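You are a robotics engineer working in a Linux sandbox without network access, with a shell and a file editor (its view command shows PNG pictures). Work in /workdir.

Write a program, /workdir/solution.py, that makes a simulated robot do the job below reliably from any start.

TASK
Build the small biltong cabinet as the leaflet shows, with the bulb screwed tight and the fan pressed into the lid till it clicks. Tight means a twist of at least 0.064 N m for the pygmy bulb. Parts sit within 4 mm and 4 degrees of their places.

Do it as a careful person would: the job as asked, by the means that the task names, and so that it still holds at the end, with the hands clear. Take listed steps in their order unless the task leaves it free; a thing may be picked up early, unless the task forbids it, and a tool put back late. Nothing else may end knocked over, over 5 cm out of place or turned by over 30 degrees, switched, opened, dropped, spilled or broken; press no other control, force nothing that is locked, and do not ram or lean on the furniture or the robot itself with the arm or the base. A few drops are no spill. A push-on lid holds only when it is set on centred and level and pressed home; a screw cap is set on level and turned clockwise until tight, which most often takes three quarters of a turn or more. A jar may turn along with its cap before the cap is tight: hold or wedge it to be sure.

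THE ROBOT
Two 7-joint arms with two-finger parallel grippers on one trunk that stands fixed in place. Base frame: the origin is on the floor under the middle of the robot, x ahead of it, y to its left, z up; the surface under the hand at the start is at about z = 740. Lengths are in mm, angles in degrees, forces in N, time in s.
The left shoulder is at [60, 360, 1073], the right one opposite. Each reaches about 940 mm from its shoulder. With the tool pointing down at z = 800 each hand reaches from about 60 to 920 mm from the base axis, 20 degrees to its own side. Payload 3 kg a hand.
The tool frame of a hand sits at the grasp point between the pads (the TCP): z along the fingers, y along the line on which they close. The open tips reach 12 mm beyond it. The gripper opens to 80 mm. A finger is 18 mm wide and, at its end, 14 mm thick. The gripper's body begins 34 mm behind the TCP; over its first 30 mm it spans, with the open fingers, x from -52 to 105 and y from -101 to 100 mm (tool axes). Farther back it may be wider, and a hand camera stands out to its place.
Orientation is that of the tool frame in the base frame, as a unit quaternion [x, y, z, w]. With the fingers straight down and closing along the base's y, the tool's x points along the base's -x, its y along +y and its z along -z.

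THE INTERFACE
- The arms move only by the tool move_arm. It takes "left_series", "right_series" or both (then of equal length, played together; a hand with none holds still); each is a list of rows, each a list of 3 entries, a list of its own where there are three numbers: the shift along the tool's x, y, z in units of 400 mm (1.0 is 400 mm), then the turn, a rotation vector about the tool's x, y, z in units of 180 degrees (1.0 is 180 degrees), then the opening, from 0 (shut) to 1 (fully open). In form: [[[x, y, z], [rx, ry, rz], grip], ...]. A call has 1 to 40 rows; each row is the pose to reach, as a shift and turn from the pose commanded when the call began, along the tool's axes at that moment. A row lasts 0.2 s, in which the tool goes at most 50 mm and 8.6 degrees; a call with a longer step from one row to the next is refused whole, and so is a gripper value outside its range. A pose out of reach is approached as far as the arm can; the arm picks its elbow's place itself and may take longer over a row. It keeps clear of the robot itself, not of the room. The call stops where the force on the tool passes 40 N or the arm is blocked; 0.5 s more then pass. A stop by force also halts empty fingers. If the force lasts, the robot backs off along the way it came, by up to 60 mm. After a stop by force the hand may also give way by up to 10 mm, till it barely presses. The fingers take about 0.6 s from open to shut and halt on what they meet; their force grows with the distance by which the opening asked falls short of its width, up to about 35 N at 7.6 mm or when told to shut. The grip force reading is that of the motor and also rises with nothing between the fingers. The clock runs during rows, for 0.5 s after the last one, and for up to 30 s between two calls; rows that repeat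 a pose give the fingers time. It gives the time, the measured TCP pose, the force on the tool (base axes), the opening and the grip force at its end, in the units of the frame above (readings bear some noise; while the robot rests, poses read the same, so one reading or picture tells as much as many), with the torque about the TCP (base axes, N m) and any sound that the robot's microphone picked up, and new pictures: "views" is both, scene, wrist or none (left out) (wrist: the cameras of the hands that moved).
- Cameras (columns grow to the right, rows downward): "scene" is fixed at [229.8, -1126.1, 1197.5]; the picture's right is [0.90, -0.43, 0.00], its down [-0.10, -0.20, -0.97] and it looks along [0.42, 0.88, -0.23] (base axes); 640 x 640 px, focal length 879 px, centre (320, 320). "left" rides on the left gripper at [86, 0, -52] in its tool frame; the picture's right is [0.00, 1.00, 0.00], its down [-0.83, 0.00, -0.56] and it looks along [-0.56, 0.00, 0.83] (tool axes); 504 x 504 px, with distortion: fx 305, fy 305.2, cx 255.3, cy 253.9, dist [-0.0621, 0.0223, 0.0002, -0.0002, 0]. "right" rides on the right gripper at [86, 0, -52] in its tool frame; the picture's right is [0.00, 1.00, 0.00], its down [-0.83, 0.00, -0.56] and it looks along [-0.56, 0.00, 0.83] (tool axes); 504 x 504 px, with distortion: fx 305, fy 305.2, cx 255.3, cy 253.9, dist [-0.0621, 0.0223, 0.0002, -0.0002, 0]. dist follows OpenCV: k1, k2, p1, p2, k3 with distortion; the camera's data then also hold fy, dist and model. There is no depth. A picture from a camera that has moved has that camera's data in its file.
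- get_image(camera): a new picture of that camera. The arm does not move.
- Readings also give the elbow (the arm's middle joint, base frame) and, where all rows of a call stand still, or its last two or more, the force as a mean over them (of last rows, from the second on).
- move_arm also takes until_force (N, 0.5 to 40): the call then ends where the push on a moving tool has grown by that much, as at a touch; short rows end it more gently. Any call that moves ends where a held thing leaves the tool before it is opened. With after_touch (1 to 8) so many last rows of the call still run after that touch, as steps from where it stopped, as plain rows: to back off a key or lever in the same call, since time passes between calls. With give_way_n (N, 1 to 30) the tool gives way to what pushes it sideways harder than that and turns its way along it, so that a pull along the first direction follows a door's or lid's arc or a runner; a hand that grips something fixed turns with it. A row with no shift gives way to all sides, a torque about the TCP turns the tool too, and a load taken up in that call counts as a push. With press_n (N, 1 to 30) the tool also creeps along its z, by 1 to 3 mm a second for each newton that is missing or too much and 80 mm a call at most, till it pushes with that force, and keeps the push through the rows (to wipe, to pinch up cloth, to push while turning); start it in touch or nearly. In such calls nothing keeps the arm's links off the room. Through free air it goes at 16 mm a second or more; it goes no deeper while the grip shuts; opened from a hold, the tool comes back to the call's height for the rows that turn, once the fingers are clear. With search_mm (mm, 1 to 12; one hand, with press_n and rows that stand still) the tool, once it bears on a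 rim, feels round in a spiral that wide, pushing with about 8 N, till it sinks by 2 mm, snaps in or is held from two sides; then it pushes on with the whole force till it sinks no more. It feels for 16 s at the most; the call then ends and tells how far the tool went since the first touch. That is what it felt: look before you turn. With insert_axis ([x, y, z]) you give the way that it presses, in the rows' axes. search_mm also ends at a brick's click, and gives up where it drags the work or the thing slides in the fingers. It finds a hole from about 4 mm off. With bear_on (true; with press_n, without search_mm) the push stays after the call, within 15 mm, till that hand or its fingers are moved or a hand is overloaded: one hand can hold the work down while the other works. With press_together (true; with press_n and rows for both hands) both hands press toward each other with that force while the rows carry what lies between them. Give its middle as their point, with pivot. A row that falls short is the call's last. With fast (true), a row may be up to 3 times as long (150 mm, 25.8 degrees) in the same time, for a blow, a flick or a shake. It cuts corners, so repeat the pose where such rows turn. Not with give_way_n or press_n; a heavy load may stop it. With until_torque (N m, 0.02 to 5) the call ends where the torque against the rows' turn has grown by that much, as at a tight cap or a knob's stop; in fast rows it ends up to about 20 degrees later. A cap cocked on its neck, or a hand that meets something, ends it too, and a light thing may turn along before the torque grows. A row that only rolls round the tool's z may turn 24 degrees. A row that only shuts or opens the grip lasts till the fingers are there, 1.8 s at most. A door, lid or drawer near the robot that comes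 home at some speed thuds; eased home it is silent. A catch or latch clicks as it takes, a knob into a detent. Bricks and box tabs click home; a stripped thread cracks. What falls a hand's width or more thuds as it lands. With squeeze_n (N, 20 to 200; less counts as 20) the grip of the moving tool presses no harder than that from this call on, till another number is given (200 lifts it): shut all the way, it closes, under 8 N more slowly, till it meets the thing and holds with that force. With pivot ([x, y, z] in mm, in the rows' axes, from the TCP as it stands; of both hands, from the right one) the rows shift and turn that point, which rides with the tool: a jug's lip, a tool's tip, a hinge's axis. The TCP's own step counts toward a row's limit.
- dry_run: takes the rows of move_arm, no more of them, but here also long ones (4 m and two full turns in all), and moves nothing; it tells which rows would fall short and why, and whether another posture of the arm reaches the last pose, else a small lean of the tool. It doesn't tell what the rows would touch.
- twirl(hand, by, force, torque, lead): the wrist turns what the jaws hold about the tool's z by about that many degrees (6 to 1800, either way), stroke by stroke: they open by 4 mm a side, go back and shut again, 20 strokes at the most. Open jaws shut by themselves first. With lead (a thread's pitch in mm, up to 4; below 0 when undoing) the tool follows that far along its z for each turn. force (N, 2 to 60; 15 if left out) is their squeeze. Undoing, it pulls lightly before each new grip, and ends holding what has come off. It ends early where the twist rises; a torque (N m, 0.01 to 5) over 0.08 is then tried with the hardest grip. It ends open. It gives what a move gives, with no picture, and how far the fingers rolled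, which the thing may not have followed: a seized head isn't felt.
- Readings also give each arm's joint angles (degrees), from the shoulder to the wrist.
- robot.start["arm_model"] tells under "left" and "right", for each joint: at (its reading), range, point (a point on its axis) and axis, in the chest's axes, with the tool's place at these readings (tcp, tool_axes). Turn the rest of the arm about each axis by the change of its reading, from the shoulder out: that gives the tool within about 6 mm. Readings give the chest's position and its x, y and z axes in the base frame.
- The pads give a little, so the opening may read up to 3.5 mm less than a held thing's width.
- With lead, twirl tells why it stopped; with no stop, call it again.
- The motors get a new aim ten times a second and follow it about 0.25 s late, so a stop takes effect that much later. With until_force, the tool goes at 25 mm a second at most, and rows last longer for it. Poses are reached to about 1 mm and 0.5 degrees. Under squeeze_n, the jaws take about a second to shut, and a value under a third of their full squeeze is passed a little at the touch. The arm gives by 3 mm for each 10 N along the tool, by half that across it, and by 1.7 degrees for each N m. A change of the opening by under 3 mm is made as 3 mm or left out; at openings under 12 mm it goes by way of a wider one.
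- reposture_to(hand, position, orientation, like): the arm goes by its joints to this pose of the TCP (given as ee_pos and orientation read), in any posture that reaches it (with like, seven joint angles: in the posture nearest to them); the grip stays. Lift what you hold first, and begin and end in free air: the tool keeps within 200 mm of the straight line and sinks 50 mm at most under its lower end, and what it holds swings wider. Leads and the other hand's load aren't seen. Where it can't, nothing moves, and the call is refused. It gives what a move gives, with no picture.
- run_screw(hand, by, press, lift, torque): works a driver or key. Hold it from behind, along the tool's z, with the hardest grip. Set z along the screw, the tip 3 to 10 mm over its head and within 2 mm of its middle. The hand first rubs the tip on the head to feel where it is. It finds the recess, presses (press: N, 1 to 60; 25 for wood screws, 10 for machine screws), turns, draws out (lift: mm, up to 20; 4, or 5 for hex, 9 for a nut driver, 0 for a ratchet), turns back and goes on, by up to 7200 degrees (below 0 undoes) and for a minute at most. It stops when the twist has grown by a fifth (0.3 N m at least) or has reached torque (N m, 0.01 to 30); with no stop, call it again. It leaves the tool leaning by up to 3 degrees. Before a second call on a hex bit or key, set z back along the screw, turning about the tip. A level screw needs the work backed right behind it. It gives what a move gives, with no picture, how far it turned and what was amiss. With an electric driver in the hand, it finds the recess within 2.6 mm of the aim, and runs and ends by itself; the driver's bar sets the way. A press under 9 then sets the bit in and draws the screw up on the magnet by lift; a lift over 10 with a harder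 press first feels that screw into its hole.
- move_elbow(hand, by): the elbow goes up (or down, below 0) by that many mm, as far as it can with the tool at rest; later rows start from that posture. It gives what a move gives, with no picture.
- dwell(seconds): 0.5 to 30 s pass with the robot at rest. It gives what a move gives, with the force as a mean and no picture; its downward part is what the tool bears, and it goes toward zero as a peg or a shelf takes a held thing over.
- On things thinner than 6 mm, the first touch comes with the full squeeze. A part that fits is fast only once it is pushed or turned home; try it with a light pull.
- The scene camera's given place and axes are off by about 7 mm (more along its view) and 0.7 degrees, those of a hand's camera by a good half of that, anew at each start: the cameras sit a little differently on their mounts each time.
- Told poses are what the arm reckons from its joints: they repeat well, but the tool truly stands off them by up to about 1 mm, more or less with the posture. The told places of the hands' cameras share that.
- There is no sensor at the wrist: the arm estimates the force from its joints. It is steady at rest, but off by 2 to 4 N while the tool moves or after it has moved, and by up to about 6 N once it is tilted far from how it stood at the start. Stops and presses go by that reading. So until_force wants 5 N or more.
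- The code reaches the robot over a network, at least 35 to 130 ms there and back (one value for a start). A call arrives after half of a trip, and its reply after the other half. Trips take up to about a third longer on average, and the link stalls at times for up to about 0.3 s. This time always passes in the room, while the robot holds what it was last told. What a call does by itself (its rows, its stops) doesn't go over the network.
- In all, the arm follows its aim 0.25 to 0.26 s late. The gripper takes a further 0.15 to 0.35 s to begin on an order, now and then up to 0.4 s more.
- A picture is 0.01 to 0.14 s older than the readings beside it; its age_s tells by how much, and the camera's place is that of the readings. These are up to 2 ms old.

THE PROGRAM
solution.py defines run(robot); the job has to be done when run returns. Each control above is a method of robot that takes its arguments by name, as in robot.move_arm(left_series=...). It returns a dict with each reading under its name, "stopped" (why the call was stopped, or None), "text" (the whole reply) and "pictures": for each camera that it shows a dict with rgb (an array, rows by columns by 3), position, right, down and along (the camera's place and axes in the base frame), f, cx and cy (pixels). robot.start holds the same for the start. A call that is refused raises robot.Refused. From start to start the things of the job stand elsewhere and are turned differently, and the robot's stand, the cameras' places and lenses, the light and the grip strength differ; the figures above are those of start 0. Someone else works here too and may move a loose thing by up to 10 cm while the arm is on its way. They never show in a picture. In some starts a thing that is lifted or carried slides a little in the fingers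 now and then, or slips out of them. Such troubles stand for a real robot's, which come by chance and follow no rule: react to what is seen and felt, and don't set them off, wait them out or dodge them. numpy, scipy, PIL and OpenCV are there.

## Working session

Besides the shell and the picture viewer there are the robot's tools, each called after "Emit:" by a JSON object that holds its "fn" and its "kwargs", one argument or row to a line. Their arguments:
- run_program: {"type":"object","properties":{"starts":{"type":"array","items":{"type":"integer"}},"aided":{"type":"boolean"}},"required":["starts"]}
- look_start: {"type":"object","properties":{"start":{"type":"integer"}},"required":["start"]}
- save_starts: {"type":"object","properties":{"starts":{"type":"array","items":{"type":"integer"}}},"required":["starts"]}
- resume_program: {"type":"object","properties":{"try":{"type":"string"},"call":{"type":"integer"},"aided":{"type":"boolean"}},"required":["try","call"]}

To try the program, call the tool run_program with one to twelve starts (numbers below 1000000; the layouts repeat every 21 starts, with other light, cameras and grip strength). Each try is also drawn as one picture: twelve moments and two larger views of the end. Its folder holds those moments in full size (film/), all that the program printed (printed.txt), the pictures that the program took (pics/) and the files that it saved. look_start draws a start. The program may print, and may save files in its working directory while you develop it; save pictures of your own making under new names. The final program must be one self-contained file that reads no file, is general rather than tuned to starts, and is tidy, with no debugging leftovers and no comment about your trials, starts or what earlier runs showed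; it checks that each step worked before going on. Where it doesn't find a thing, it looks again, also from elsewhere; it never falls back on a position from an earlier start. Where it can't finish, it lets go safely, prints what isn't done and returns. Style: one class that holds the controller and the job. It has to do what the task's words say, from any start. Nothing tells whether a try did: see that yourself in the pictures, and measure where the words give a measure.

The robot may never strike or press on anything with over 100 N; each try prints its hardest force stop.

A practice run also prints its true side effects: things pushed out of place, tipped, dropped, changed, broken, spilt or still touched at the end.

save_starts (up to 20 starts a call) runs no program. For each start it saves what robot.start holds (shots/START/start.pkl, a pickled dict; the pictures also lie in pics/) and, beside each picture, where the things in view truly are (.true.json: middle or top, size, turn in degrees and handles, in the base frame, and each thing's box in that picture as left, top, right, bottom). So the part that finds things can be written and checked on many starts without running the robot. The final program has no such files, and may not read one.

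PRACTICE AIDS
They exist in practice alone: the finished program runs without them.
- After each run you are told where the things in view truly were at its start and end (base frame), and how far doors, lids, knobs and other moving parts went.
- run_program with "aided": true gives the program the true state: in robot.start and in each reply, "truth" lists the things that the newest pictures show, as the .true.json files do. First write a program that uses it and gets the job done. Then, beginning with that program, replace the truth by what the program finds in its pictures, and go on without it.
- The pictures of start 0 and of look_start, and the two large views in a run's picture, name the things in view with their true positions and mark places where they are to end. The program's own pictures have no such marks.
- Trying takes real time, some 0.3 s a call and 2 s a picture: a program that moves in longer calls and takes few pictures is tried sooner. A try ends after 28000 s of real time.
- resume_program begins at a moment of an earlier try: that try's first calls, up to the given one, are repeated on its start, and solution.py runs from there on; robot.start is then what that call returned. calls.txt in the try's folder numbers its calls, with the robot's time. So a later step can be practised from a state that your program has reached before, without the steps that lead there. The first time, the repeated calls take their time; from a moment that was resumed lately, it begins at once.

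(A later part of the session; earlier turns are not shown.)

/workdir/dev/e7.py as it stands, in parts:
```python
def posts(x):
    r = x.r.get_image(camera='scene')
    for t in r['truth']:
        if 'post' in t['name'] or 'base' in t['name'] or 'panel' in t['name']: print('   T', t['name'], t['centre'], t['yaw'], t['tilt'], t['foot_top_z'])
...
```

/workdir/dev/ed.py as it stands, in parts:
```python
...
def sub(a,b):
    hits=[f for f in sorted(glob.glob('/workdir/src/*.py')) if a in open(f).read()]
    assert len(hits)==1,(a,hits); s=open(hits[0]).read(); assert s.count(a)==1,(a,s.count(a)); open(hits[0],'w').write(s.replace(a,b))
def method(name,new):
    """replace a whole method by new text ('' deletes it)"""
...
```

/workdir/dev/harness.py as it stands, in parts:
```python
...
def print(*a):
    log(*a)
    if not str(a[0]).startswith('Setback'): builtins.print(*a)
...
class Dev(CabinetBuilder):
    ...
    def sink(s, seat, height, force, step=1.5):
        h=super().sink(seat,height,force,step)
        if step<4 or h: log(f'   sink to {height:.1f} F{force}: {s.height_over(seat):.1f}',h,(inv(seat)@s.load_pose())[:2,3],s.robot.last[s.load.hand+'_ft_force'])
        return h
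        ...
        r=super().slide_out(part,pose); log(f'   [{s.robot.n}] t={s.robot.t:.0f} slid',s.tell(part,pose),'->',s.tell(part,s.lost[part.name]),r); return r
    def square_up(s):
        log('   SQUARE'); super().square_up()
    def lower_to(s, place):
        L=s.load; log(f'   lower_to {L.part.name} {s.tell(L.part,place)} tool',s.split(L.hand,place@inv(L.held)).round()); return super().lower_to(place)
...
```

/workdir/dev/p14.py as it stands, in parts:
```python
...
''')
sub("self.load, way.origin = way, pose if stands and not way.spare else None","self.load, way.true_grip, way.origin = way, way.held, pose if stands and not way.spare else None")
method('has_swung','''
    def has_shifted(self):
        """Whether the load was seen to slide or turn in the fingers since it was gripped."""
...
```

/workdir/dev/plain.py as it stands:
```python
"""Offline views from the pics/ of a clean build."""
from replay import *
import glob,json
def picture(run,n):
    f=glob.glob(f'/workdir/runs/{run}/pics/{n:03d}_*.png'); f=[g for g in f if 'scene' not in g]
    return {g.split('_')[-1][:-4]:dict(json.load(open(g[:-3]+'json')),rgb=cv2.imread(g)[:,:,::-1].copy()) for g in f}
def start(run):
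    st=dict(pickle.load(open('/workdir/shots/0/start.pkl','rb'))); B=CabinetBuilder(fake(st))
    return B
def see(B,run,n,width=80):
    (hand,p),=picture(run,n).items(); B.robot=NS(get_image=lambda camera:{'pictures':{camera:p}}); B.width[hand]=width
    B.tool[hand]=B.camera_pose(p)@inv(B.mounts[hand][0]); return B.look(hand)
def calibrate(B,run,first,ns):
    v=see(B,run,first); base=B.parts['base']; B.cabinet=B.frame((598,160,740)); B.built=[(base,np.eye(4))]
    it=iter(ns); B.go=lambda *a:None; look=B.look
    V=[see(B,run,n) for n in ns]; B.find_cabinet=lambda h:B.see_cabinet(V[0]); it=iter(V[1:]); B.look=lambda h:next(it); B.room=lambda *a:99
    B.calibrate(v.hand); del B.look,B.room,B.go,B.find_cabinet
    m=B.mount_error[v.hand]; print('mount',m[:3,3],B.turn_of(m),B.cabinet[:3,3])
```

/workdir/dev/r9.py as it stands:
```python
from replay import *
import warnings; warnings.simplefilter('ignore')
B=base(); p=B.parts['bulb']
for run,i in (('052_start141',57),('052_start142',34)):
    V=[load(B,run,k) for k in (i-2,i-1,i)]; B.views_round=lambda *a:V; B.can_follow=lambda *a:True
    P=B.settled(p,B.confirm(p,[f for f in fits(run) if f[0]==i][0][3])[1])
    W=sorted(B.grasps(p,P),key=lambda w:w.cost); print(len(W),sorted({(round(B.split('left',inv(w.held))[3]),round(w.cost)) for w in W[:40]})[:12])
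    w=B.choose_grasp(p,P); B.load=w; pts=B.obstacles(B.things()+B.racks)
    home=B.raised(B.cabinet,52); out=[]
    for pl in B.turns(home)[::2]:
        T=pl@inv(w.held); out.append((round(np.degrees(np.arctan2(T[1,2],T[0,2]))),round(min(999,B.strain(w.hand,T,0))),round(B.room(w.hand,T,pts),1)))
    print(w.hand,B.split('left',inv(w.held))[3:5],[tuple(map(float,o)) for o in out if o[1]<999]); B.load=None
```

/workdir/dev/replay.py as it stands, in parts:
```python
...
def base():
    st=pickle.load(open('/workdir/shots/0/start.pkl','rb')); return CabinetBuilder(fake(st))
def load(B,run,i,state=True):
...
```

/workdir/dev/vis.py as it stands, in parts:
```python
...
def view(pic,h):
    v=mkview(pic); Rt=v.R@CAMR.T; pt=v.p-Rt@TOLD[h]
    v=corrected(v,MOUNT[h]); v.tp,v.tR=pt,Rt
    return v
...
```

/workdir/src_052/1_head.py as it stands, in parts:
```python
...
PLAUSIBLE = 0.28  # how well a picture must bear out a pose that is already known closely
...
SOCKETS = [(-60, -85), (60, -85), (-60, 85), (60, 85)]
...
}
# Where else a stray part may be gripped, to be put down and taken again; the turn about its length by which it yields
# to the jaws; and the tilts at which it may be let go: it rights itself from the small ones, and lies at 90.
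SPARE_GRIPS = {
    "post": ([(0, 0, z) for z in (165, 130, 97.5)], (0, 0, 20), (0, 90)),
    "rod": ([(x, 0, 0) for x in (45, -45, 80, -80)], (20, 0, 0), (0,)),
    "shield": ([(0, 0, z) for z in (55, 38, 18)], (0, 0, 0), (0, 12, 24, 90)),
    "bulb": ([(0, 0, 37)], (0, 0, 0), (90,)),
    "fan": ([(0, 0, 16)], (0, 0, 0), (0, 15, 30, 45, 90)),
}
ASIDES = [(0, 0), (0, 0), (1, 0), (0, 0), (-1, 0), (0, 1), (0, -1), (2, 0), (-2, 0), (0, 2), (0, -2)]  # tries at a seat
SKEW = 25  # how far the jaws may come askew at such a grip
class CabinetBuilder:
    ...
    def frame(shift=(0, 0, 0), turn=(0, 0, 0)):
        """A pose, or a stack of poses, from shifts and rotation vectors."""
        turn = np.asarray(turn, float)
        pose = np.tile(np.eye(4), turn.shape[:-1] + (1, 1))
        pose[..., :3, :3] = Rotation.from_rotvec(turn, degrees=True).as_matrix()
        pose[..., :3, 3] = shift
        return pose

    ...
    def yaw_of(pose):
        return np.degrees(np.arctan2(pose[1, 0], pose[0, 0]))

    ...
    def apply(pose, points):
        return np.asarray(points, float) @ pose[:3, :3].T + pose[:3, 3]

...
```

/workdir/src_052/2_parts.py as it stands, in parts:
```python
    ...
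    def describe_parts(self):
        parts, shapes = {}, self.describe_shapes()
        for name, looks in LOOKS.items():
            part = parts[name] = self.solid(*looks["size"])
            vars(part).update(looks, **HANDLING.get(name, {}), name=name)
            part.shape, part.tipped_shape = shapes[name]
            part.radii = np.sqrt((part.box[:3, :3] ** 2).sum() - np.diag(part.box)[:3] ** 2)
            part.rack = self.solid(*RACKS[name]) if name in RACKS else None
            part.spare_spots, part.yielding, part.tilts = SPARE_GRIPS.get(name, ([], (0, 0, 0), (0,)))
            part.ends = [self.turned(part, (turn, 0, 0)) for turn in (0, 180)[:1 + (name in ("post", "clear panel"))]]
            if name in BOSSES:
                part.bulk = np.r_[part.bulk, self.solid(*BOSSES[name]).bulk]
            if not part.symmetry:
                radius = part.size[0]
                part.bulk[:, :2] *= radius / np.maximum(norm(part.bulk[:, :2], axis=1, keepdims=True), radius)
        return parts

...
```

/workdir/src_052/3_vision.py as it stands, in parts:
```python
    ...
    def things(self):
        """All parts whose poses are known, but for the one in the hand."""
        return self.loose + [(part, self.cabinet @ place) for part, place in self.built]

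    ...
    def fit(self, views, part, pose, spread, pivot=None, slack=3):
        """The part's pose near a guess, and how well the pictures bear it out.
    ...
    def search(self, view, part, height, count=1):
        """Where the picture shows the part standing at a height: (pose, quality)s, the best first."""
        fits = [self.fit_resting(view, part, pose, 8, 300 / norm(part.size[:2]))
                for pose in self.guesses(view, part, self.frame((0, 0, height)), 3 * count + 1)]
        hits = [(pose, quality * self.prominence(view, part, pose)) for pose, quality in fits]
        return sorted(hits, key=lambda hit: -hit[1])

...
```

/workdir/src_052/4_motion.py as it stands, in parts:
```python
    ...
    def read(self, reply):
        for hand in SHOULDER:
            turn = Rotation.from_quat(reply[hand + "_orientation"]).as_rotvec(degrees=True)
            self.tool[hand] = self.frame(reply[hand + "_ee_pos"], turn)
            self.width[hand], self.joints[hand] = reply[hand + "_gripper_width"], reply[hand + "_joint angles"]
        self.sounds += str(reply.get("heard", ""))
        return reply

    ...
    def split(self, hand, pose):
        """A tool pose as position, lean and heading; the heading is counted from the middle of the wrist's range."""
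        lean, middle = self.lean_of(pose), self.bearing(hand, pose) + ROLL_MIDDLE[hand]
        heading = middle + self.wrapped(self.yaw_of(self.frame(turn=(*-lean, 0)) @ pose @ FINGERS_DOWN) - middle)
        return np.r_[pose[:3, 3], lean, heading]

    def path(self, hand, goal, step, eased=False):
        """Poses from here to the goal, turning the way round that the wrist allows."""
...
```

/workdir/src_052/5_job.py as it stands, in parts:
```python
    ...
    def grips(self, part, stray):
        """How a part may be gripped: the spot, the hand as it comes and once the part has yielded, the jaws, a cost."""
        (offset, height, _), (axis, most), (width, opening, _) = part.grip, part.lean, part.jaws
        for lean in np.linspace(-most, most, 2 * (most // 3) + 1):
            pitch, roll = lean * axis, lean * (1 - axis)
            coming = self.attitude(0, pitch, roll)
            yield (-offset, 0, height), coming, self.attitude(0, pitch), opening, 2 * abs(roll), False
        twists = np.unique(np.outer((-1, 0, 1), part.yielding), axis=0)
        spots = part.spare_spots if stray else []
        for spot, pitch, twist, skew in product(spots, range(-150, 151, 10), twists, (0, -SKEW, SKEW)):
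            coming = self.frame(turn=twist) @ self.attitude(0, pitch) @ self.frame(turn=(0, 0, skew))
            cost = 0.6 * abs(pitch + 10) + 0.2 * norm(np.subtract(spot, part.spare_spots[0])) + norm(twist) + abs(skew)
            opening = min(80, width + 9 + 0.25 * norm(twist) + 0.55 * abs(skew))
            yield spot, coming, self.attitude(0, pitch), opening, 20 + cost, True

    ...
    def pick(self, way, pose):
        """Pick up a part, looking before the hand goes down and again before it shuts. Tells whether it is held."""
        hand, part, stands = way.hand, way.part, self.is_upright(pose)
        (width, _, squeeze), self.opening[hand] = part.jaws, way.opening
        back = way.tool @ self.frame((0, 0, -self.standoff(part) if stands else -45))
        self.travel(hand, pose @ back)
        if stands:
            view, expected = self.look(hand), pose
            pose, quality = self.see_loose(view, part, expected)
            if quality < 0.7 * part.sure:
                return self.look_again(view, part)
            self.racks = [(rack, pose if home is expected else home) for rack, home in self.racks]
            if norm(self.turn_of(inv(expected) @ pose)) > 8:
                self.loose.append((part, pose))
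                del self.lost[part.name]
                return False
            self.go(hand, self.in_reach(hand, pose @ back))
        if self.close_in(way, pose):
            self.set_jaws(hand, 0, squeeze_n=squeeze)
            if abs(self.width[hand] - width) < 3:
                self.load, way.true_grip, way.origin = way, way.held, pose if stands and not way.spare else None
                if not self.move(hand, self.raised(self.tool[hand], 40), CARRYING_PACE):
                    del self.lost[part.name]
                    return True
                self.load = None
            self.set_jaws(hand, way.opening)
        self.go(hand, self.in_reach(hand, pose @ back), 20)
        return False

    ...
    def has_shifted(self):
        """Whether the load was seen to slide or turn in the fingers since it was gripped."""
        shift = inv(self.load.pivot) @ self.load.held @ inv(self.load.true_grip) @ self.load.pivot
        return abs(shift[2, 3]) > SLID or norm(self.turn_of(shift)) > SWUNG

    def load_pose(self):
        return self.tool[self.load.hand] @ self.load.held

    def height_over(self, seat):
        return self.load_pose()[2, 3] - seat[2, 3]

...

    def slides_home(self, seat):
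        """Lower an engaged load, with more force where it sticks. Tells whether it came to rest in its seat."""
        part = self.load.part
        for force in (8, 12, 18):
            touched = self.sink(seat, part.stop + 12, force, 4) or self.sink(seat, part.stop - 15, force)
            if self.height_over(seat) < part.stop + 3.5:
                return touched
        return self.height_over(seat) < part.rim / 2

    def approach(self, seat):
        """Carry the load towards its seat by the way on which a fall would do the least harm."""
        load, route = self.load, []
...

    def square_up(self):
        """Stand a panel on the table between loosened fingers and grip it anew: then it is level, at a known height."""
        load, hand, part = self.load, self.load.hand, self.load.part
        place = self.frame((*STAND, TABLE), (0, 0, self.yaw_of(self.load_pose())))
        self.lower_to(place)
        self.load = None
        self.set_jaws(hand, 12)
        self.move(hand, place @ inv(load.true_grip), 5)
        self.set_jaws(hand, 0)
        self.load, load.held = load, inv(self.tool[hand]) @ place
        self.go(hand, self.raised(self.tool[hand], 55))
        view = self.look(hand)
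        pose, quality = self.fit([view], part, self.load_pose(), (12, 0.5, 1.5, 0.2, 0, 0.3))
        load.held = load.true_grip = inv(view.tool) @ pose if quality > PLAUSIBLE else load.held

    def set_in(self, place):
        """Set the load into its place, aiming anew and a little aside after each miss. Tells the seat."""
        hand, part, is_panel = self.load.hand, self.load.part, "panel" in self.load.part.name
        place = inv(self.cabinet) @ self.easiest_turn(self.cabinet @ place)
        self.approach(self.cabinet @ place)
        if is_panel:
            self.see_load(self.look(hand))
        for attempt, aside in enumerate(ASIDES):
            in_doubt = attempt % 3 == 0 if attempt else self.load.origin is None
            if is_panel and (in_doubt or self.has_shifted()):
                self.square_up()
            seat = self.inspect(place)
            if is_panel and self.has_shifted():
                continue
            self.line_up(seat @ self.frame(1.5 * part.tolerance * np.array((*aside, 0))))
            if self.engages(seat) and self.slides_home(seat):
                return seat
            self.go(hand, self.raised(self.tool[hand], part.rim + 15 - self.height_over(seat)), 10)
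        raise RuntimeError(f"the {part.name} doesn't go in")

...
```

View /tmp/m.png

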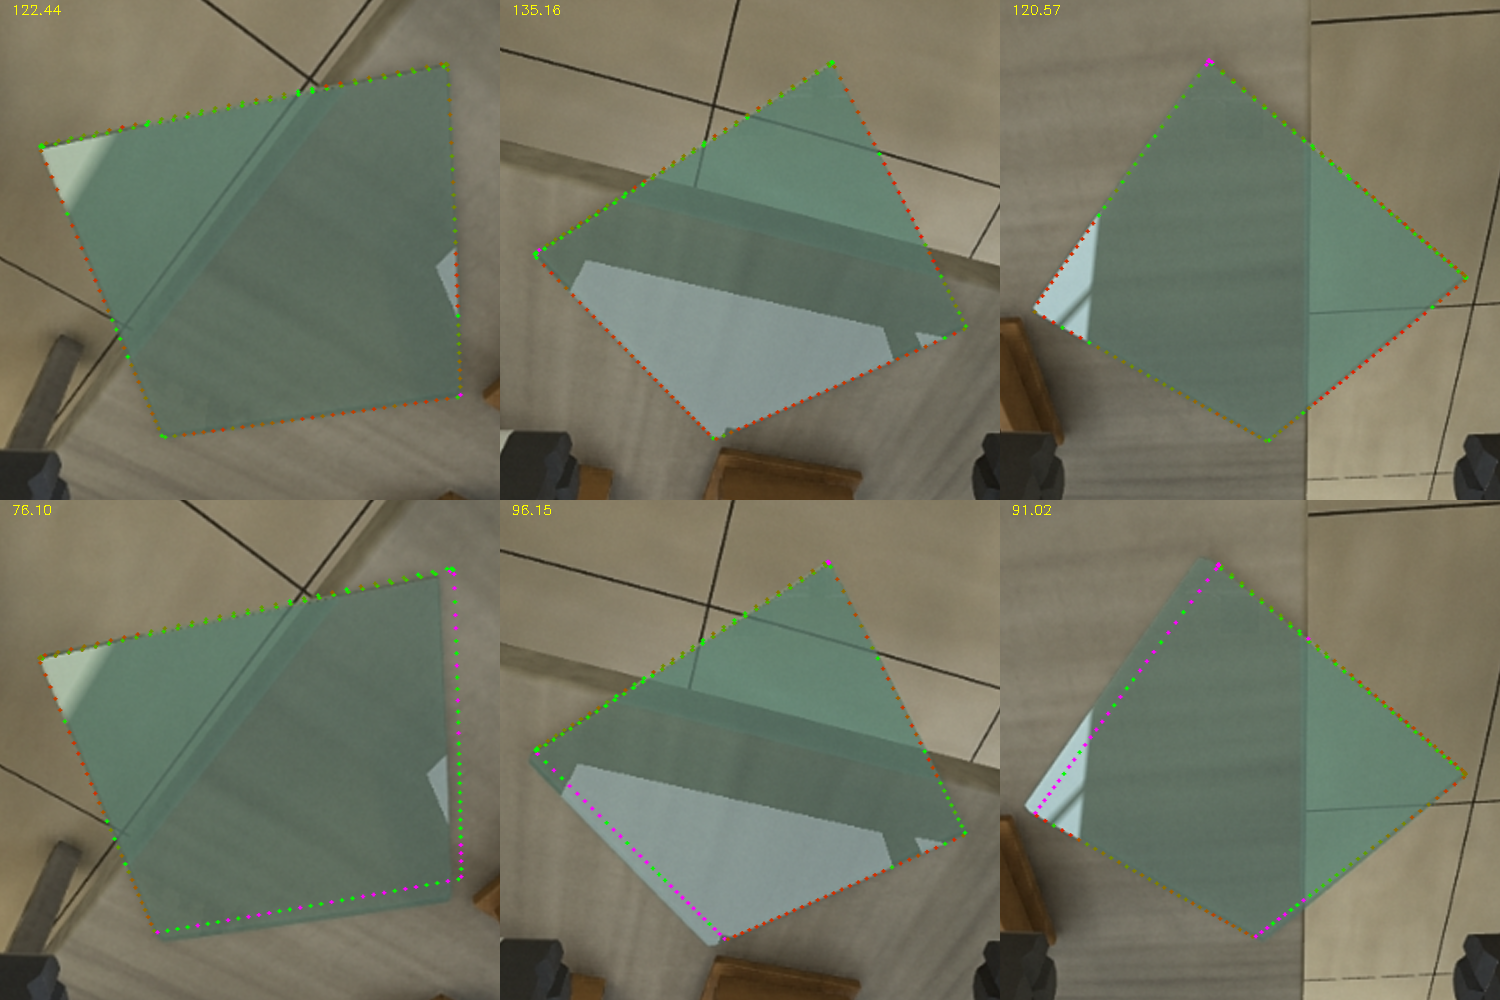

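```bash
cd /workdir && python3 - <<'E'
import glob,re,collections
C=collections.Counter()
for f in sorted(glob.glob('runs/0[3-5]*/log.txt')):
    step=None; L=open(f).read().split('\n')
    for i,l in enumerate(L):
        if l.startswith('=='): m=re.search(r'install ([a-z ]+) J',l); step=m and m.group(1); C[step]+=1
        m=re.search(r'sink to (\S+) F(12|18): (\S+) (\w+)',l)
        if m and step and 'lower_to' not in ' '.join(L[i-4:i]):
            if m.group(2)=='12': print(f.split('/')[1],step,'|',L[i-1].strip()[:60],'|',l.strip()[:40],'|',L[i+1].strip()[:40])
print(C)
E
```

```text
031_start52 end panel | sink to 12.0 F8: 137.0 True [-3.   0.1] [-3.9, 2.8, 4.3] | sink to 12.0 F12: 135.4 True [-1.4  0.1] | [310] t=651 DRIFT end panel [-3.9 -0.2 -
031_start52 end panel | sink to 12.0 F8: 127.7 True [-0.7 -0.1] [-4.0, 0.7, 1.9] | sink to 12.0 F12: 126.0 True [-0.8 -0.2] | sink to 12.0 F18: 126.4 True [-0.3 -0.7]
031_start52 end panel | sink to 12.0 F8: 127.1 True [-0.4  0.4] [-4.0, 1.0, 1.6] | sink to 12.0 F12: 126.2 True [0.6 0.3] [ | sink to 12.0 F18: 125.8 True [0.3 0.4] [
031_start52 end panel | sink to 12.0 F8: 121.4 True [ 0.  -2.4] [-2.7, 0.3, 3.8] | sink to 12.0 F12: 118.9 True [ 1.3 -3.2] | [405] t=796 DRIFT end panel [-3.1  0.5 -
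031_start52 end panel | sink to 12.0 F7: 32.6 True [1.  0.7] [-1.2, 1.0, 0.1] | sink to 12.0 F12: 31.8 True [0.5 0. ] [- | Setback: something is in the way of the 
031_start52 end panel | sink to 12.0 F7: 32.0 True [1.  0.1] [0.0, 1.9, -1.0] | sink to 12.0 F12: 31.2 True [ 1.  -0.9]  | Setback: something is in the way of the 
031_start52 end panel | sink to 12.0 F7: 31.9 True [1.2 1.2] [0.4, -0.7, -1.0] | sink to 12.0 F12: 31.6 True [1.1 0.2] [0 | Setback: something is in the way of the 
031_start52 end panel | [435] t=838 DRIFT end panel [-2.1  0.  -2.6] tilt 28 at [751 | sink to 12.0 F12: 30.8 True [ 1. -1.] [0 | Setback: something is in the way of the 
033_start67 post | sink to 12.0 F8: 18.8 True [-0.4 -0.5] [1.4, -2.1, -0.2] | sink to 12.0 F12: 19.0 True [ 0.1 -0.5]  | [329] SHORT move_arm [658.1, 76.3, 966.5
033_start67 post | sink to -9.0 F8: 13.5 True [ 0.  -0.2] [0.2, -0.6, 1.3] | sink to -9.0 F12: 13.4 True [ 0.  -0.4]  | sink to -9.0 F18: 13.3 True [-0.2 -0. ] 
033_start67 post | sink to -9.0 F8: 11.2 True [ 0.4 -1.1] [1.0, -0.2, 1.2] | sink to -9.0 F12: 11.2 True [-1.2 -1.2]  | sink to -9.0 F18: 10.9 True [-0.4 -0.9] 
033_start67 post | sink to 12.0 F8: 19.3 True [0.1 0. ] [-0.6, -2.6, 2.3] | sink to 12.0 F12: 19.2 True [ 0.2 -0.3]  | [543] SHORT move_arm [539.1, 77.3, 947.8
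046_start103 clear panel | sink to 12.0 F8: 30.4 True [-0.5  0.2] [1.0, 0.5, -3.4] | sink to 12.0 F12: 27.3 True [-0.   0.9]  | sink to 12.0 F18: 26.0 True [0.1 1.8] [-
049_start105 rod | sink to -15.0 F8: 4.6 True [0.9 0.5] [0.6, -0.3, -0.6] | sink to -15.0 F12: 4.6 True [0.9 0.7] [0 | sink to -15.0 F18: 4.1 True [-0.   0.4] 
050_start123 fan | sink to -13.8 F8: 5.8 True [0.7 0. ] [0.9, -0.4, 0.5] | sink to -13.8 F12: 5.8 True [0.8 0.1] [2 | [499] t=1055 HEARD snap
051_start136 shield | [334] SHORT move_arm [577.0, -30.3, 806.8] [95.0, 71.4, -59. | sink to -10.0 F12: 3.1 False [-0.9  4.4] | [335] t=738 jaws 80 -> 80.0 [577.  -30.3
051_start137 clear panel | sink to 12.0 F8: 150.0 True [0.4 0.2] [0.6, 0.9, 0.0] | sink to 12.0 F12: 134.9 True [ 0.8 -0.6] | sink to 12.0 F18: 120.0 True [-7.9 -4. ]
Counter({None: 732, 'post': 355, 'rod': 169, 'end panel': 155, 'clear panel': 128, 'bulb': 106, 'shield': 102, 'lid': 54, 'fan': 53})
```

```bash
cd /workdir && for r in 046_start103 051_start137 050_start123 049_start105; do echo "#### $r"; n=$(grep -n "F12" runs/$r/log.txt | head -1 | cut -d: -f1); sed -n "$((n-22)),$((n+22))p" runs/$r/log.txt | cut -c1-190; done | head -130
```

```text
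#### 046_start103
   sink to -15.0 F8: 0.0 True [ 1.3 -0.3] [0.5, -0.2, 0.7]
   [354] t=771 jaws 28 -> 28.1 [541.  205.8 921. ]
   v64 examine clear panel q0.55 at [541.  161.  774.6] d [ 0.  -0.  -0.9] [0. 0. 0.] 
== [357] t=774 real=968 install clear panel J [15 -5  3] [ -2 -32  -5]
   grasp clear panel left [869.2 510.5 893.5  -0.   -7.   89.8] cost 39 over -1 dry 1
   v65 see_loose clear panel q0.45 at [869.9 555.  748. ] d [ 0.6 -0.5  0. ] [ 0.  -0.   0.3] 
   [364] t=791 jaws 0 -> 4.8 [867.2 510.6 892.8]
   v66 see_load clear panel q 0.71 d [ 0.1  0.  -0.5] [-0.1 -0.6  0. ] 
   v67 see_load clear panel q 0.61 d [-0.2 -0.2  0.4] [-0.  -0.3  0. ] 
   v67 see_cabinet frame q0.43 at [601.4 159.8 739.4] d [ 0.3 -0.7 -1.2] [ 0.   0.  -0.1] 
   v67 between_supports post top q0.42 at [662.   76.1 750.5] d [ 0.6  1.4 -0. ] [-0.  0. -0.] 
   v67 between_supports post top q0.58 at [661.8 244.8 750.5] d [ 0.3  0.1 -0. ] [-0.  0.  0.] 
   lined up in 3 [-0.09, 0.01, 177.14] [-0.16, -0.05, 0.31]
   sink to 161.0 F7: 168.3 True [-1.   0.5] [0.4, -0.3, 2.1]
   v68 see_load clear panel q 0.61 d [-1.4 -0.  -0.5] [-0.  -0.2  0. ] 
   v68 see_cabinet frame q0.42 at [601.2 159.7 739.5] d [-0.3 -0.1 -1. ] [ 0.  0. -0.] 
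   v68 between_supports post top q0.41 at [661.4  75.9 750.5] d [ 0.2  1.2 -0. ] [-0.  0. -0.] 
   v68 between_supports post top q0.55 at [661.5 244.7 750.5] d [ 0.3  0.  -0. ] [0. 0. 0.] 
   lined up in 2 [-0.05, 0.46, 177.58] [-0.28, 0.11, -0.07]
   sink to 161.0 F7: 161.1 False [0.2 0.3] [0.5, -0.8, 2.2]
   v69 see_load clear panel q 0.57 d [-0.   0.1  0. ] [ 0.1 -0.  -0. ] 
   sink to 12.0 F8: 30.4 True [-0.5  0.2] [1.0, 0.5, -3.4]
   sink to 12.0 F12: 27.3 True [-0.   0.9] [0.7, 0.5, -4.8]
   sink to 12.0 F18: 26.0 True [0.1 1.8] [-0.1, 2.9, 1.4]
   [392] t=848 jaws 28 -> 28.1 [662.4 202.8 945.7]
   v70 examine clear panel q0.56 at [662.8 157.7 781.9] d [2.6 1.3 6.4] [-0.5  1.1  0.1] 
   v71 see_cabinet frame q0.35 at [602.8 152.9 739.6] d [ 1.6 -6.8 -1. ] [-0.   0.  -1.2] 
   v71 examine clear panel q0.32 at [665.8 150.4 790.3] d [ 1.7  2.9 14.8] [-0.8 -0.4  0.5] 
   v72 see_cabinet frame q0.18 at [602.4 155.6 741.1] d [-0.5  2.8  0.6] [0.  0.  0.5] 
   v72 examine clear panel q0.35 at [664.2 153.7 786.5] d [-1.5  1.1 11. ] [-0.3 -0.7  0.8] 
   [401] t=864 jaws 0 -> 0.0 [ 654.   205.3 1097.5]
   [406] t=875 jaws 28 -> 28.1 [ 663.2  154.6 1059.5]
   v73 examine clear panel q0.44 at [663.3 160.3 779.3] d [0.  1.9 3.7] [-0.6 -0.  -0.4] 
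   v74 see_cabinet frame q0.35 at [602.3 152.1 740.2] d [-0.4 -0.8 -0.3] [0.  0.  0.4] 
   v74 examine clear panel q0.46 at [665.2 160.2 788.4] d [-0.3  4.2 12.9] [-0.5  0.2 -0.7] 
   v75 see_cabinet frame q0.21 at [603.2 155.9 741.7] d [0.8 3.8 1.2] [-0.   0.   0.4] 
   v75 examine clear panel q0.36 at [662.7 158.6 789.9] d [ 1.3  1.8 14.4] [-0.5  0.4 -0.5] 
Setback: the clear panel doesn't sit right.
   grasp clear panel left [666.8 204.7 934.    0.2   0.5 -90.4] cost 13 over -167 dry 1
   v76 see_loose clear panel q0.62 at [661.5 157.2 788.4] d [-3.7 -3.   0. ] [-0.  -0.   0.4] 
   [419] t=898 jaws 0 -> 3.9 [662.6 201.4 933.7]
   v77 see_load clear panel q 0.5 0.62 0.52 0.46 0.57 0.65 0.57 d [-0.7 -0.1  1.7] [0. 5. 0.] 
   SQUARE
   lower_to clear panel ([620,460,824]|0) tool [620. 504. 884.  -5.   0. -90.]
   v78 see_load clear panel q 0.65 0.74 0.68 0.73 d [-1.5 -0.  11.3] [-0.   0.4  0. ] 
#### 051_start137
   v147 see_load clear panel q 0.71 0.62 0.71 d [-1.8  0.  -1.1] [-0.2 -0.7 -0. ] 
   SQUARE
   lower_to clear panel ([620,460,824]|0) tool [602. 499. 887.   1.   0. -66.]
   v148 see_load clear panel q 0.63 0.47 0.46 d [ 0.5 -0.   0.2] [0.1 0.3 0. ] 
   sink to -10.0 F7: -0.2 True [-0.5 -0.5] [-1.3, 1.6, 0.6]
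   [733] t=1666 jaws 12 -> 11.9 [601.9 499.1 885.9]
   [735] t=1669 jaws 0 -> 3.8 [602.4 501.2 886.1]
   v149 square_up clear panel q0.66 at [619.9 458.7 793.7] d [-1.5 -0.1 -1.2] [ 0.2  0.  -0. ] 
   v150 see_load clear panel q 0.43 0.43 0.33 d [-0.2  0.   0.1] [-0.  0.  0.] 
   v150 see_cabinet frame q0.43 at [598.  158.6 739.8] d [ 0.7 -0.4  0.2] [-0. -0. -0.] 
   v150 between_supports post top q0.56 at [657.9 243.8 749.6] d [-0.   0.2 -0. ] [-0. -0. -0.] 
   v150 between_supports post top q0.46 at [657.8  73.4 749.6] d [-0.3 -0.3  0. ] [ 0. -0.  0.] 
   lined up in 7 [0.47, -0.65, 177.79] [-0.29, -0.28, 0.31]
   sink to 161.0 F7: 164.9 False [-1.5 -1.3] [0.4, 1.5, 7.2]
   v151 see_load clear panel q 0.39 0.3 d [-0.6 -0.1 -0.6] [-0.1 -0.5  0. ] 
   v151 see_cabinet frame q0.43 at [598.  158.7 739.5] d [-0.   0.1 -0.1] [-0. -0. -0.] 
   v151 between_supports post top q0.54 at [658.  243.9 749.6] d [ 0.   0.2 -0. ] [-0. -0. -0.] 
   v151 between_supports post top q0.45 at [657.9  73.7 749.6] d [-0.1 -0.1 -0. ] [ 0. -0.  0.] 
   lined up in 3 [0.34, -0.09, 178.17] [-0.03, 0.03, -0.28]
   sink to 161.0 F7: 163.9 False [-2.6 -0.7] [-0.5, -1.1, 4.1]
   v152 see_load clear panel q 0.36 0.23 d [-0.1  0.1  0.2] [-0.1 -0.5  0. ] 
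   sink to 12.0 F8: 150.0 True [0.4 0.2] [0.6, 0.9, 0.0]
   sink to 12.0 F12: 134.9 True [ 0.8 -0.6] [-1.8, 2.1, 1.8]
   sink to 12.0 F18: 120.0 True [-7.9 -4. ] [-1.2, 1.4, 2.5]
   v153 see_load clear panel q 0.13 0.14 0.14 0.09 0.42 0.42 0.14 d [-1.5  0.   1.5] [ -0.1 -21.    0. ] 
   v153 see_cabinet frame q0.43 at [597.5 158.3 739.2] d [-0.5 -0.5 -0.5] [-0.  -0.  -0.2] 
   v153 between_supports post top q0.56 at [657.8 243.3 749.6] d [ 0.1  0.2 -0. ] [-0.  0.  0.] 
   v153 between_supports post top q0.48 at [657.3  73.6 749.6] d [-0.1  0.4 -0. ] [-0. -0. -0.] 
   SQUARE
   lower_to clear panel ([620,460,824]|0) tool [620. 505. 886.  21.  -0. -90.]
   v154 see_load clear panel q 0.65 0.35 d [0.2 0.  0.2] [-0. -0.  0.] 
   sink to -10.0 F7: -0.3 True [-0.4 -0.1] [1.1, 1.1, 0.7]
   [789] t=1764 jaws 12 -> 11.9 [619.6 504.  885.5]
   [791] t=1767 jaws 0 -> 3.8 [620.  506.8 887.2]
   v155 square_up clear panel q0.68 at [619.1 457.1 793.6] d [-2.3 -0.1 -1.4] [-0.  0. -0.] 
   v156 see_load clear panel q 0.46 d [1.8 0.1 2. ] [ 0.   0.6 -0. ] 
   v156 see_cabinet frame q0.44 at [597.6 158.3 739.3] d [ 0.1  0.1 -0.3] [-0.  0.  0.] 
   v156 between_supports post top q0.58 at [657.9 243.3 749.6] d [ 0.1  0.1 -0. ] [-0.  0.  0.] 
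   v156 between_supports post top q0.43 at [657.4  73.5 749.6] d [-0.1  0.3 -0. ] [-0. -0. -0.] 
   lined up in 4 [0.27, 0.21, 177.75] [-0.13, 0.01, 0.02]
   sink to 161.0 F7: 160.6 False [0.8 0.3] [1.2, 0.1, 0.1]
   v157 see_load clear panel q 0.38 0.4 0.4 0.27 d [ 1.8  0.  -1.3] [ 0.   0.4 -0. ] 
   sink to -15.0 F8: 1.3 True [-0.1  0.2] [0.9, -1.1, 1.4]
   [808] t=1805 jaws 28 -> 28.0 [657.1 209.9 922.4]
   v158 examine clear panel q0.52 at [657.6 158.8 774.7] d [ 0.4 -0.   0.1] [0.  0.2 0.4] 
#### 050_start123
== [446] t=953 real=1198 install lid J [-68 -33  37] [26 33 24]
   v77 see_cabinet frame q0.42 at [599.5 160.7 739.5] d [-0.8  0.2 -0.6] [0.  0.  0.4] 
   grasp lid right [ 844.8 -191.7  772.9    1.9   -8.8  192.3] cost 5 over -20 dry 0
   v78 see_loose lid q0.83 at [ 846.  -190.6  740. ] d [1. 1. 0.] [-0.   0.   0.2] 
   v79 close_in lid q0.74 at [ 846.3 -190.7  740.3] d [ 0.3 -0.1  0.3] [ 0. -0.  0.] 
   [457] t=974 jaws 0 -> 52.8 [ 845.8 -191.6  773.2]
   v80 see_load lid q 0.46 0.45 0.28 d [-0.3 -0.1 -0. ] [-0.1  1.6 -0.1] 
   lined up in 3 [-0.37, -0.32, 16.14] [0.09, -0.05, 0.04]
   sink to 2.0 F7: 2.3 False [-0.2  0.1] [0.6, -1.5, -1.3]
   sink to -15.0 F8: 0.1 True [0.3 0.1] [0.3, -0.7, 0.1]
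   [470] t=1001 jaws 80 -> 79.8 [599.4 160.5 970.2]
   v81 examine lid q0.60 at [599.8 160.9 938.3] d [0.3 0.2 1.2] [-0.2  0.2 -0.5] 
== [473] t=1004 real=1247 install fan J [-68 -33  36] [24 38 33]
   grasp fan right [ 560. -150.  769.    0.   -0.   20.] cost 0 over -247 dry 0
   v82 see_loose fan q0.77 at [ 559.1 -150.3  740. ] d [-0.9 -0.3  0. ] [-0. -0.  0.] 
   v83 close_in fan q0.68 at [ 559.8 -150.3  739.4] d [ 0.6 -0.4 -0.6] [ 0. -0. -0.] 
   [481] t=1020 jaws 0 -> 44.7 [ 559.2 -150.2  769.5]
   v84 see_load fan q 0.68 0.69 0.33 d [ 0.5 -0.2 -1.2] [0.  0.5 0. ] 
   v84 see_cabinet lid q0.68 at [599.2 160.5 938.1] d [-0.4 -0.2  1. ] [ 0.  -0.  -0.4] 
   lined up in 2 [0.17, 0.68, 22.87] [0.09, -0.31, 0.11]
   sink to 7.4 F7: 8.0 False [0.5 0.1] [0.6, -0.2, 1.0]
   sink to -13.8 F8: 5.8 True [0.7 0. ] [0.9, -0.4, 0.5]
   sink to -13.8 F12: 5.8 True [0.8 0.1] [2.3, 0.2, 1.3]
   [499] t=1055 HEARD snap
   sink to -13.8 F18: 4.5 True [1.1 0.8] [2.6, -0.4, 0.5]
   [500] t=1057 jaws 66 -> 65.5 [597.4 161.6 988.7]
   v85 examine fan q0.68 at [597.8 160.9 953.6] d [-0.3  1.4 -0.5] [ 0.1  0.4 -0. ] 
The cabinet is built.
#### 049_start105
   v75 see_loose rod q0.64 at [ 659.2 -149.2  764. ] d [0.1 1.5 0. ] [0.  0.  0.1] 
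   [408] t=886 jaws 0 -> 10.8 [ 658.7 -169.8  766.4]
   v76 see_load rod q 0.33 0.32 0.33 d [ 0.2  0.  -0.6] [-0.  -0.1 -0. ] 
   v76 see_cabinet frame q0.67 at [598.6 160.6 738.3] d [0.3 0.4 0. ] [-0.  -0.  -0.2] 
   v76 between_supports end panel q0.49 at [600.1 245.3 773.2] d [ 0.3 -0.4 -0. ] [ 0.  0. -0.] 
   v76 between_supports end panel q0.54 at [596.8  76.3 773.2] d [-0.7  0.6  0. ] [-0. -0.  0.] 
   lined up in 4 [-0.35, -0.39, 29.18] [0.24, -0.06, 0.18]
   sink to 9.4 F7: 9.3 False [-0.2 -0.4] [1.9, -1.7, -0.9]
```

```bash
cd /workdir/dev && cat > r14.py <<'E'
from plain import *
import warnings,re; warnings.simplefilter('ignore')
def spread(B,v,seat):
    poses=sorted([P for o,P in B.things() if o.name=='post'],key=lambda P:norm(P[:2,3]-seat[:2,3]))[:2]
    poses.sort(key=lambda P:norm(P[:2,3]-v.camera[:2,3])); out=[]
    for P in poses:
        F,q=B.fit([v],B.parts['post top'],P,(7,7,0,0,0,0)); out.append((B.apply(inv(seat),F[:3,3])-B.apply(inv(seat),P[:3,3]),q,np.sign(B.apply(inv(seat),P[:3,3])[0])))
    return sum(d[0]*s for d,q,s in out),[round(d[0]*s,1) for d,q,s in out],[round(d[1],1) for d,q,s in out],[round(q,2) for d,q,s in out]
if __name__=='__main__':
  B=base(); R=[]
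  for f in sorted(glob.glob('/workdir/runs/04[69]*/log.txt')+glob.glob('/workdir/runs/05[01]*/log.txt')):
    run=f.split('/')[-2]; L=open(f).read().split('\n')
    for i,l in enumerate(L):
        m=re.search(r'v(\d+) see_load (\w+ panel)',l)
        if m and 'sink to 161.0' in L[i-1] and 'sink to' in L[i+1] and glob.glob(f'/workdir/runs/{run}/v{int(m.group(1)):03d}.pkl'):
            v=load(B,run,int(m.group(1))); s=spread(B,v,B.load_pose()); R.append((m.group(2),*s,run,m.group(1),L[i+1].strip()[:30]))
  for kind in ('end panel','clear panel'):
    S=sorted([r for r in R if r[0]==kind],key=lambda r:r[1]); print(kind,len(S),np.percentile([r[1] for r in S],[0,10,50,90,100]),'q',np.percentile([min(r[4]) for r in S],[0,10,50]))
    for r in S[:2]+S[-6:]: print('  ',round(r[1],1),*[np.array(x) for x in r[2:5]],*r[5:])
  run='053_start147'; B=start(run); calibrate(B,run,6,[50,52,55,57,60,62,64,67]); B.built+=[(B.parts['post'],B.frame((x,y,10))) for x,y in SOCKETS]
  for n in (676,714): v=see(B,run,n,4); print(n,spread(B,v,B.cabinet@B.frame((60,0,35),(0,0,90))))
E
time python3 r14.py
```

```text
end panel 75 [-8.4  -7.59 -7.07  0.13  0.32] q [0.28 0.37 0.51]
   -8.4 [ 0.4 -8.8] [-0.   0.5] [0.72 0.69] 050_start123 56 sink to -15.0 F8: -1.3 True [1
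   -7.9 [-0.2 -7.7] [-0.2 -1. ] [0.69 0.31] 050_start126 82 sink to -15.0 F8: 0.6 True [1.
   0.2 [ 0.3 -0.1] [-0.   0.4] [0.81 0.36] 051_start133 107 sink to -15.0 F8: -0.5 True [-
   0.2 [ 0.3 -0.1] [-0.2 -0. ] [0.8 0.5] 050_start122 51 sink to -15.0 F8: -0.5 True [ 
   0.2 [ 0.9 -0.7] [-0.4 -0.7] [0.82 0.72] 050_start123 51 sink to -15.0 F8: -0.8 True [0
   0.3 [ 0.6 -0.4] [-0.2  0.2] [0.86 0.39] 049_start110 50 sink to -15.0 F8: -0.3 True [ 
   0.3 [ 0.8 -0.5] [0.1 0.2] [0.75 0.52] 046_start103 53 sink to -15.0 F8: 1.2 True [ 0
   0.3 [-0.   0.4] [-0.2  0.1] [0.76 0.61] 050_start124 51 sink to -15.0 F8: 1.7 True [0.
clear panel 69 [-7.66 -0.94  0.65  2.68  9.54] q [0.   0.   0.25]
   -7.7 [ 0.8 -8.4] [0.2 0.3] [0.67 0.66] 049_start107 68 sink to -15.0 F8: -1.3 True [ 
   -6.5 [ 0.1 -6.6] [ 0.2 -0.2] [0.64 0.52] 046_start99 66 sink to -15.0 F8: -0.8 True [1
   7.3 [0.  7.3] [0.2 0.1] [0.65 0.  ] 051_start134 129 sink to -15.0 F8: 0.1 True [1.
   7.7 [-0.4  8.1] [-0.4 -0. ] [0.71 0.  ] 049_start108 61 sink to -15.0 F8: 0.2 True [1.
   7.9 [0.9 7.1] [-0.2 -0.2] [0.66 0.  ] 049_start114 73 sink to -15.0 F8: 0.2 True [ 1
   8.5 [-0.1  8.6] [0.1 0.2] [0.63 0.  ] 049_start113 60 sink to -15.0 F8: 0.8 True [-0
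   8.7 [0.2 8.6] [-0.   1.5] [0.66 0.  ] 049_start105 73 sink to -15.0 F8: 1.4 True [ 0
   9.5 [1.3 8.3] [ 0.  -0.1] [0.62 0.  ] 050_start126 92 sink to -15.0 F8: 1.0 True [ 1
mount [-3.9   3.74 -0.44] [ 0.16 -0.22 -0.24] [598.12 160.53 739.81]
676 (np.float64(-5.592061941572169), [np.float64(-0.2), np.float64(-5.4)], [np.float64(-0.3), np.float64(0.3)], [np.float64(0.66), np.float64(0.24)])
714 (np.float64(4.6237535557946075), [np.float64(0.9), np.float64(3.7)], [np.float64(-1.3), np.float64(-0.1)], [np.float64(0.63), np.float64(0.19)])
real	0m17.775s
user	0m17.197s
sys	0m1.608s
```

```bash
cd /workdir/dev && cat ed.py && cat > /tmp/e.py <<'E'
import sys; sys.path.insert(0,'/workdir/dev')
from ed import *
method('slides_home','''    def slides_home(self, seat):
        """Lower an engaged load, with more force where it sticks. Tells whether it came to rest in its seat.

        A panel that sticks has run beside a groove, and more force would only wedge it between the posts."""
        part = self.load.part
        for force in (8,) if "panel" in part.name else (8, 12, 18):
            touched = self.sink(seat, part.stop + 12, force, 4) or self.sink(seat, part.stop - 15, force)
            if self.height_over(seat) < part.stop + 3.5:
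                return touched
        return self.height_over(seat) < min(part.rim / 2, 12)
''')
sub('def square_up(self):','def square_up(self, seat):')
sub('(0, 0, self.yaw_of(self.load_pose())))\n        self.lower_to(place)','(0, 0, self.yaw_of(seat)))\n        self.lower_to(place)')
sub('load.held = load.true_grip = inv(view.tool) @ pose if quality > PLAUSIBLE else load.held','load.held = inv(view.tool) @ pose if quality > PLAUSIBLE else load.held')
sub('self.square_up()','self.square_up(self.cabinet @ place)')
E
python3 /tmp/e.py; sed -i 's/def square_up(s):/def square_up(s, seat):/; s/super().square_up()/super().square_up(seat)/' harness.py; grep -n "square_up" ../src/*.py harness.py
```

```text
import glob
def sub(a,b):
    hits=[f for f in sorted(glob.glob('/workdir/src/*.py')) if a in open(f).read()]
    assert len(hits)==1,(a,hits); s=open(hits[0]).read(); assert s.count(a)==1,(a,s.count(a)); open(hits[0],'w').write(s.replace(a,b))
def method(name,new):
    """replace a whole method by new text ('' deletes it)"""
    import re
    for f in sorted(glob.glob('/workdir/src/*.py')):
        s=open(f).read(); m=re.search(r'(    @staticmethod\n)?    def %s\(.*?(?=\n\n    [@d#]|\n\n\n|\n*\Z)'%name,s,re.S)
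        if m:
            open(f,'w').write(s[:m.start()]+new.strip('\n')+s[m.end():] if new else s[:m.start()]+s[m.end()+2:]); return
    raise KeyError(name)
../src/5_job.py:675:    def square_up(self, seat):
../src/5_job.py:700:                self.square_up(self.cabinet @ place)
harness.py:112:    def square_up(s, seat):
harness.py:113:        log('   SQUARE'); super().square_up(seat)
```

```bash
cd /workdir && cat > /tmp/e.py <<'E'
import sys; sys.path.insert(0,'/workdir/dev')
from ed import *
sub('load.held = inv(view.tool) @ pose if quality > PLAUSIBLE else load.held','load.held = load.gripped = inv(view.tool) @ pose if quality > PLAUSIBLE else load.held')
sub('''                self.load, way.true_grip, way.origin = way, way.held, pose if stands and not way.spare else None
''','''                self.load, way.origin = way, pose if stands and not way.spare else None
                way.true_grip = way.gripped = way.held
''')
sub('self.load.held @ inv(self.load.true_grip) @ self.load.pivot','self.load.held @ inv(self.load.gripped) @ self.load.pivot')
E
python3 /tmp/e.py; grep -l "no room" runs/0[45]*/log.txt; for f in $(grep -l "no room" runs/0[45]*/log.txt | tail -2); do n=$(grep -n "no room" $f | head -1 | cut -d: -f1); sed -n "$((n-8)),$((n+6))p" $f | cut -c1-200; echo; done; grep -h "REGRIP" runs/0[45]*/log.txt | sed -E 's/.*grasp ([a-z]+) .*REGRIP (\[[^]]*\]) (\[[^]]*\])/\1 \3/' | sort | uniq -c | sort -k2,2 -k1,1nr | head -60
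```

```text
runs/051_start136/log.txt
   sink to -10.0 F12: 3.1 False [-0.9  4.4] [3.2, -0.2, -1.8]
   [335] t=738 jaws 80 -> 80.0 [577.  -30.3 806.8]
   [345] REPOSTURE [108.6, 17.3, -72.2, 109.0, 18.1, 66.5, 67.0] -> [15.1, -34.0, -20.5, 152.8, -13.0, 60.1, 4.6]
   v69 search_fallen shield 16s 0.71([562,-31,781]|23) 0.70([562,-31,781]|23) 0.70([562,-31,781]|23) 0.69([564,-27,779]|20) truth set()
   v72 confirm ([562,-31,781]|23) q 0.86 0.58 0.86 0.58 True ([564,-29,780]|20) 
   grasp shield right [568.8 -28.4 801.5   7.3  -7.5 204.4] cost 134 over -221 dry 16 REGRIP [ 0.3  2.  14.5] [-147.7   26. ]
   v73 close_in shield q0.47 at [577.2 -26.2 814.4] d [ 0.4  1.8 -0. ] [ 0. -0.  0.] 
   [371] t=812 jaws 0 -> 55.9 [568.9 -28.3 801. ]
Setback: there is no room for the shield.
Setback: there is no room for the shield.
Setback: there is no room for the shield.
Stopped, as there is no room for the shield. Not done: shield, post, post, post, post, end panel, end panel, clear panel, clear panel, rod, rod, rod, lid, fan.
Setback: there is no room for the shield.
   [382] t=825 jaws 80 -> 79.9 [568.9 -28.7 800.8]

     30 bulb [-90.   0.]
      1 bulb [-80.   0.]
      1 bulb [-88.6  15.6]
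      2 post [-90.   0.]
      2 post [10. -0.]
      3 shield [-90.   0.]
      2 shield [-80.   0.]
      1 shield [-147.7   26. ]
      1 shield [-75.2 -27.4]
```

```bash
cd /workdir && cat > /tmp/e.py <<'E'
import sys; sys.path.insert(0,'/workdir/dev')
from ed import *
sub('''# Where else a stray part may be gripped, to be put down and taken again; the turn about its length by which it yields
# to the jaws; and the tilts at which it may be let go: it rights itself from the small ones, and lies at 90.
SPARE_GRIPS = {
    "post": ([(0, 0, z) for z in (165, 130, 97.5)], (0, 0, 20), (0, 90)),
    "rod": ([(x, 0, 0) for x in (45, -45, 80, -80)], (20, 0, 0), (0,)),
    "shield": ([(0, 0, z) for z in (55, 38, 18)], (0, 0, 0), (0, 12, 24, 90)),
    "bulb": ([(0, 0, 37)], (0, 0, 0), (90,)),
    "fan": ([(0, 0, 16)], (0, 0, 0), (0, 15, 30, 45, 90)),
}''','''# Where else a stray part may be gripped, to be put down and taken again; the turn about its length by which it yields
# to the jaws; the tilts at which it may be let go: it rights itself from the small ones, and lies at 90; and the
# hand's pitch beyond which there is hardly room to stand it up.
SPARE_GRIPS = {
    "post": ([(0, 0, z) for z in (165, 130, 97.5)], (0, 0, 20), (0, 90), 90),
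    "rod": ([(x, 0, 0) for x in (45, -45, 80, -80)], (20, 0, 0), (0,), 90),
    "shield": ([(0, 0, z) for z in (55, 38, 18)], (0, 0, 0), (0, 12, 24, 90), 110),
    "bulb": ([(0, 0, 37)], (0, 0, 0), (90,), 70),
    "fan": ([(0, 0, 16)], (0, 0, 0), (0, 15, 30, 45, 90), 110),
}''')
sub('part.spare_spots, part.yielding, part.tilts = SPARE_GRIPS.get(name, ([], (0, 0, 0), (0,)))','part.spare_spots, part.yielding, part.tilts, part.steepest = SPARE_GRIPS.get(name, ([], (0, 0, 0), (0,), 0))')
sub('''            opening = min(80, width + 9''','''            cost += 5 * max(0, abs(pitch) - part.steepest)
            opening = min(80, width + 9''')
E
python3 /tmp/e.py; cd dev; python3 r9.py | cut -c1-600; sed -n '/v30 /,$p' ../runs/052_start139/log.txt | cut -c1-220 | head -20
```

```text
268 [(-70, 78), (-70, 84), (-70, 92), (-70, 100), (-70, 105), (-69, 79), (-69, 85), (-69, 93), (-69, 101), (-60, 77), (-60, 83), (-60, 91)]
right [-80.   0.] [(-30.0, 47.0, -28.9), (-10.0, 45.0, -28.8), (10.0, 67.0, -28.8), (30.0, 71.0, -28.9), (50.0, 71.0, -31.7), (70.0, 73.0, -37.3), (90.0, 49.0, -28.3), (110.0, 47.0, -28.9), (130.0, 55.0, -29.7)]
226 [(-70, 67), (-70, 85), (-69, 68), (-69, 86), (-69, 87), (-60, 66), (-60, 84), (-59, 67), (-59, 85), (-50, 73), (-50, 83), (-40, 82)]
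right [-88.63  15.63] [(-40.0, 65.0, -10.5), (-20.0, 57.0, -7.5), (0.0, 68.0, -30.6), (20.0, 91.0, -57.4), (40.0, 93.0, -70.8), (120.0, 55.0, -10.5)]
   v30 see_loose bulb q0.72 at [669.8  14.7 744. ] d [-0.   0.4  0. ] [-0.  0.  0.] 
   [105] t=201 jaws 0 -> 26.2 [669.6  13.9 786. ]
   [108] t=206 STOP (rig) the held thing left the tool [640.2, 76.3, 849.5] 36.3 
   FELL bulb from [669.8  14.7 744. ] bottom 808.0 [] scene
   FELL bulb from [669.8  14.7 744. ] bottom 808.0 [] right
   [112] t=209 jaws 48 -> 48.3 [639.3  76.9 849.5]
Setback: the bulb slipped out of the fingers.
   v33 search_fallen bulb 10s 0.50([597,174,775]|36) 0.50([610,166,775]|36) 0.41([610,170,772]|30) 0.36([599,158,770]|9) truth set()
   v36 confirm ([965,-58,771]|6) q 0.24 0.21 0.24 0.19 False ([970,-64,771]|2) 
   v41 search_fallen bulb 15s 0.59([990,,61,771]|24) 0.58([988,,59,773]|20) 0.56([612,164,776]|39) 0.56([987,,59,773]|21) truth set()
   v44 confirm ([,851,-144,,762]|67) q 0.32 0.34 0.37 0.34 False ([,856,-140,,763]|70) 
   v47 confirm ([598,151,781]|33) q 0.42 0.48 0.45 0.49 False ([594,148,775]|37) 
   v50 confirm ([,847,-148,,768]|24) q 0.3 0.32 0.33 0.28 False ([,847,-152,,764]|19) 
   v55 search_fallen bulb 15s 0.59([596,173,777]|31) 0.57([595,173,776]|30) 0.55([595,173,777]|30) 0.53([985,,58,772]|23) truth set()
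   v58 search_fallen bulb 12s 0.59([611,157,776]|35) 0.51([610,155,775]|33) 0.50([593,165,770]|13) 0.50([609,155,775]|33) truth set()
   v61 confirm ([,838,-135,,770]|57) q 0.2 0.35 0.19 0.34 False ([,846,-138,,770]|127) 
   v64 confirm ([514,316,772]|19) q 0.16 0.13 0.11 0.14 False ([517,318,768]|8) 
Stopped, as no bulb is to be seen. Not done: bulb, shield, post, post, post, post, end panel, end panel, clear panel, clear panel, rod, rod, rod, lid, fan.
```

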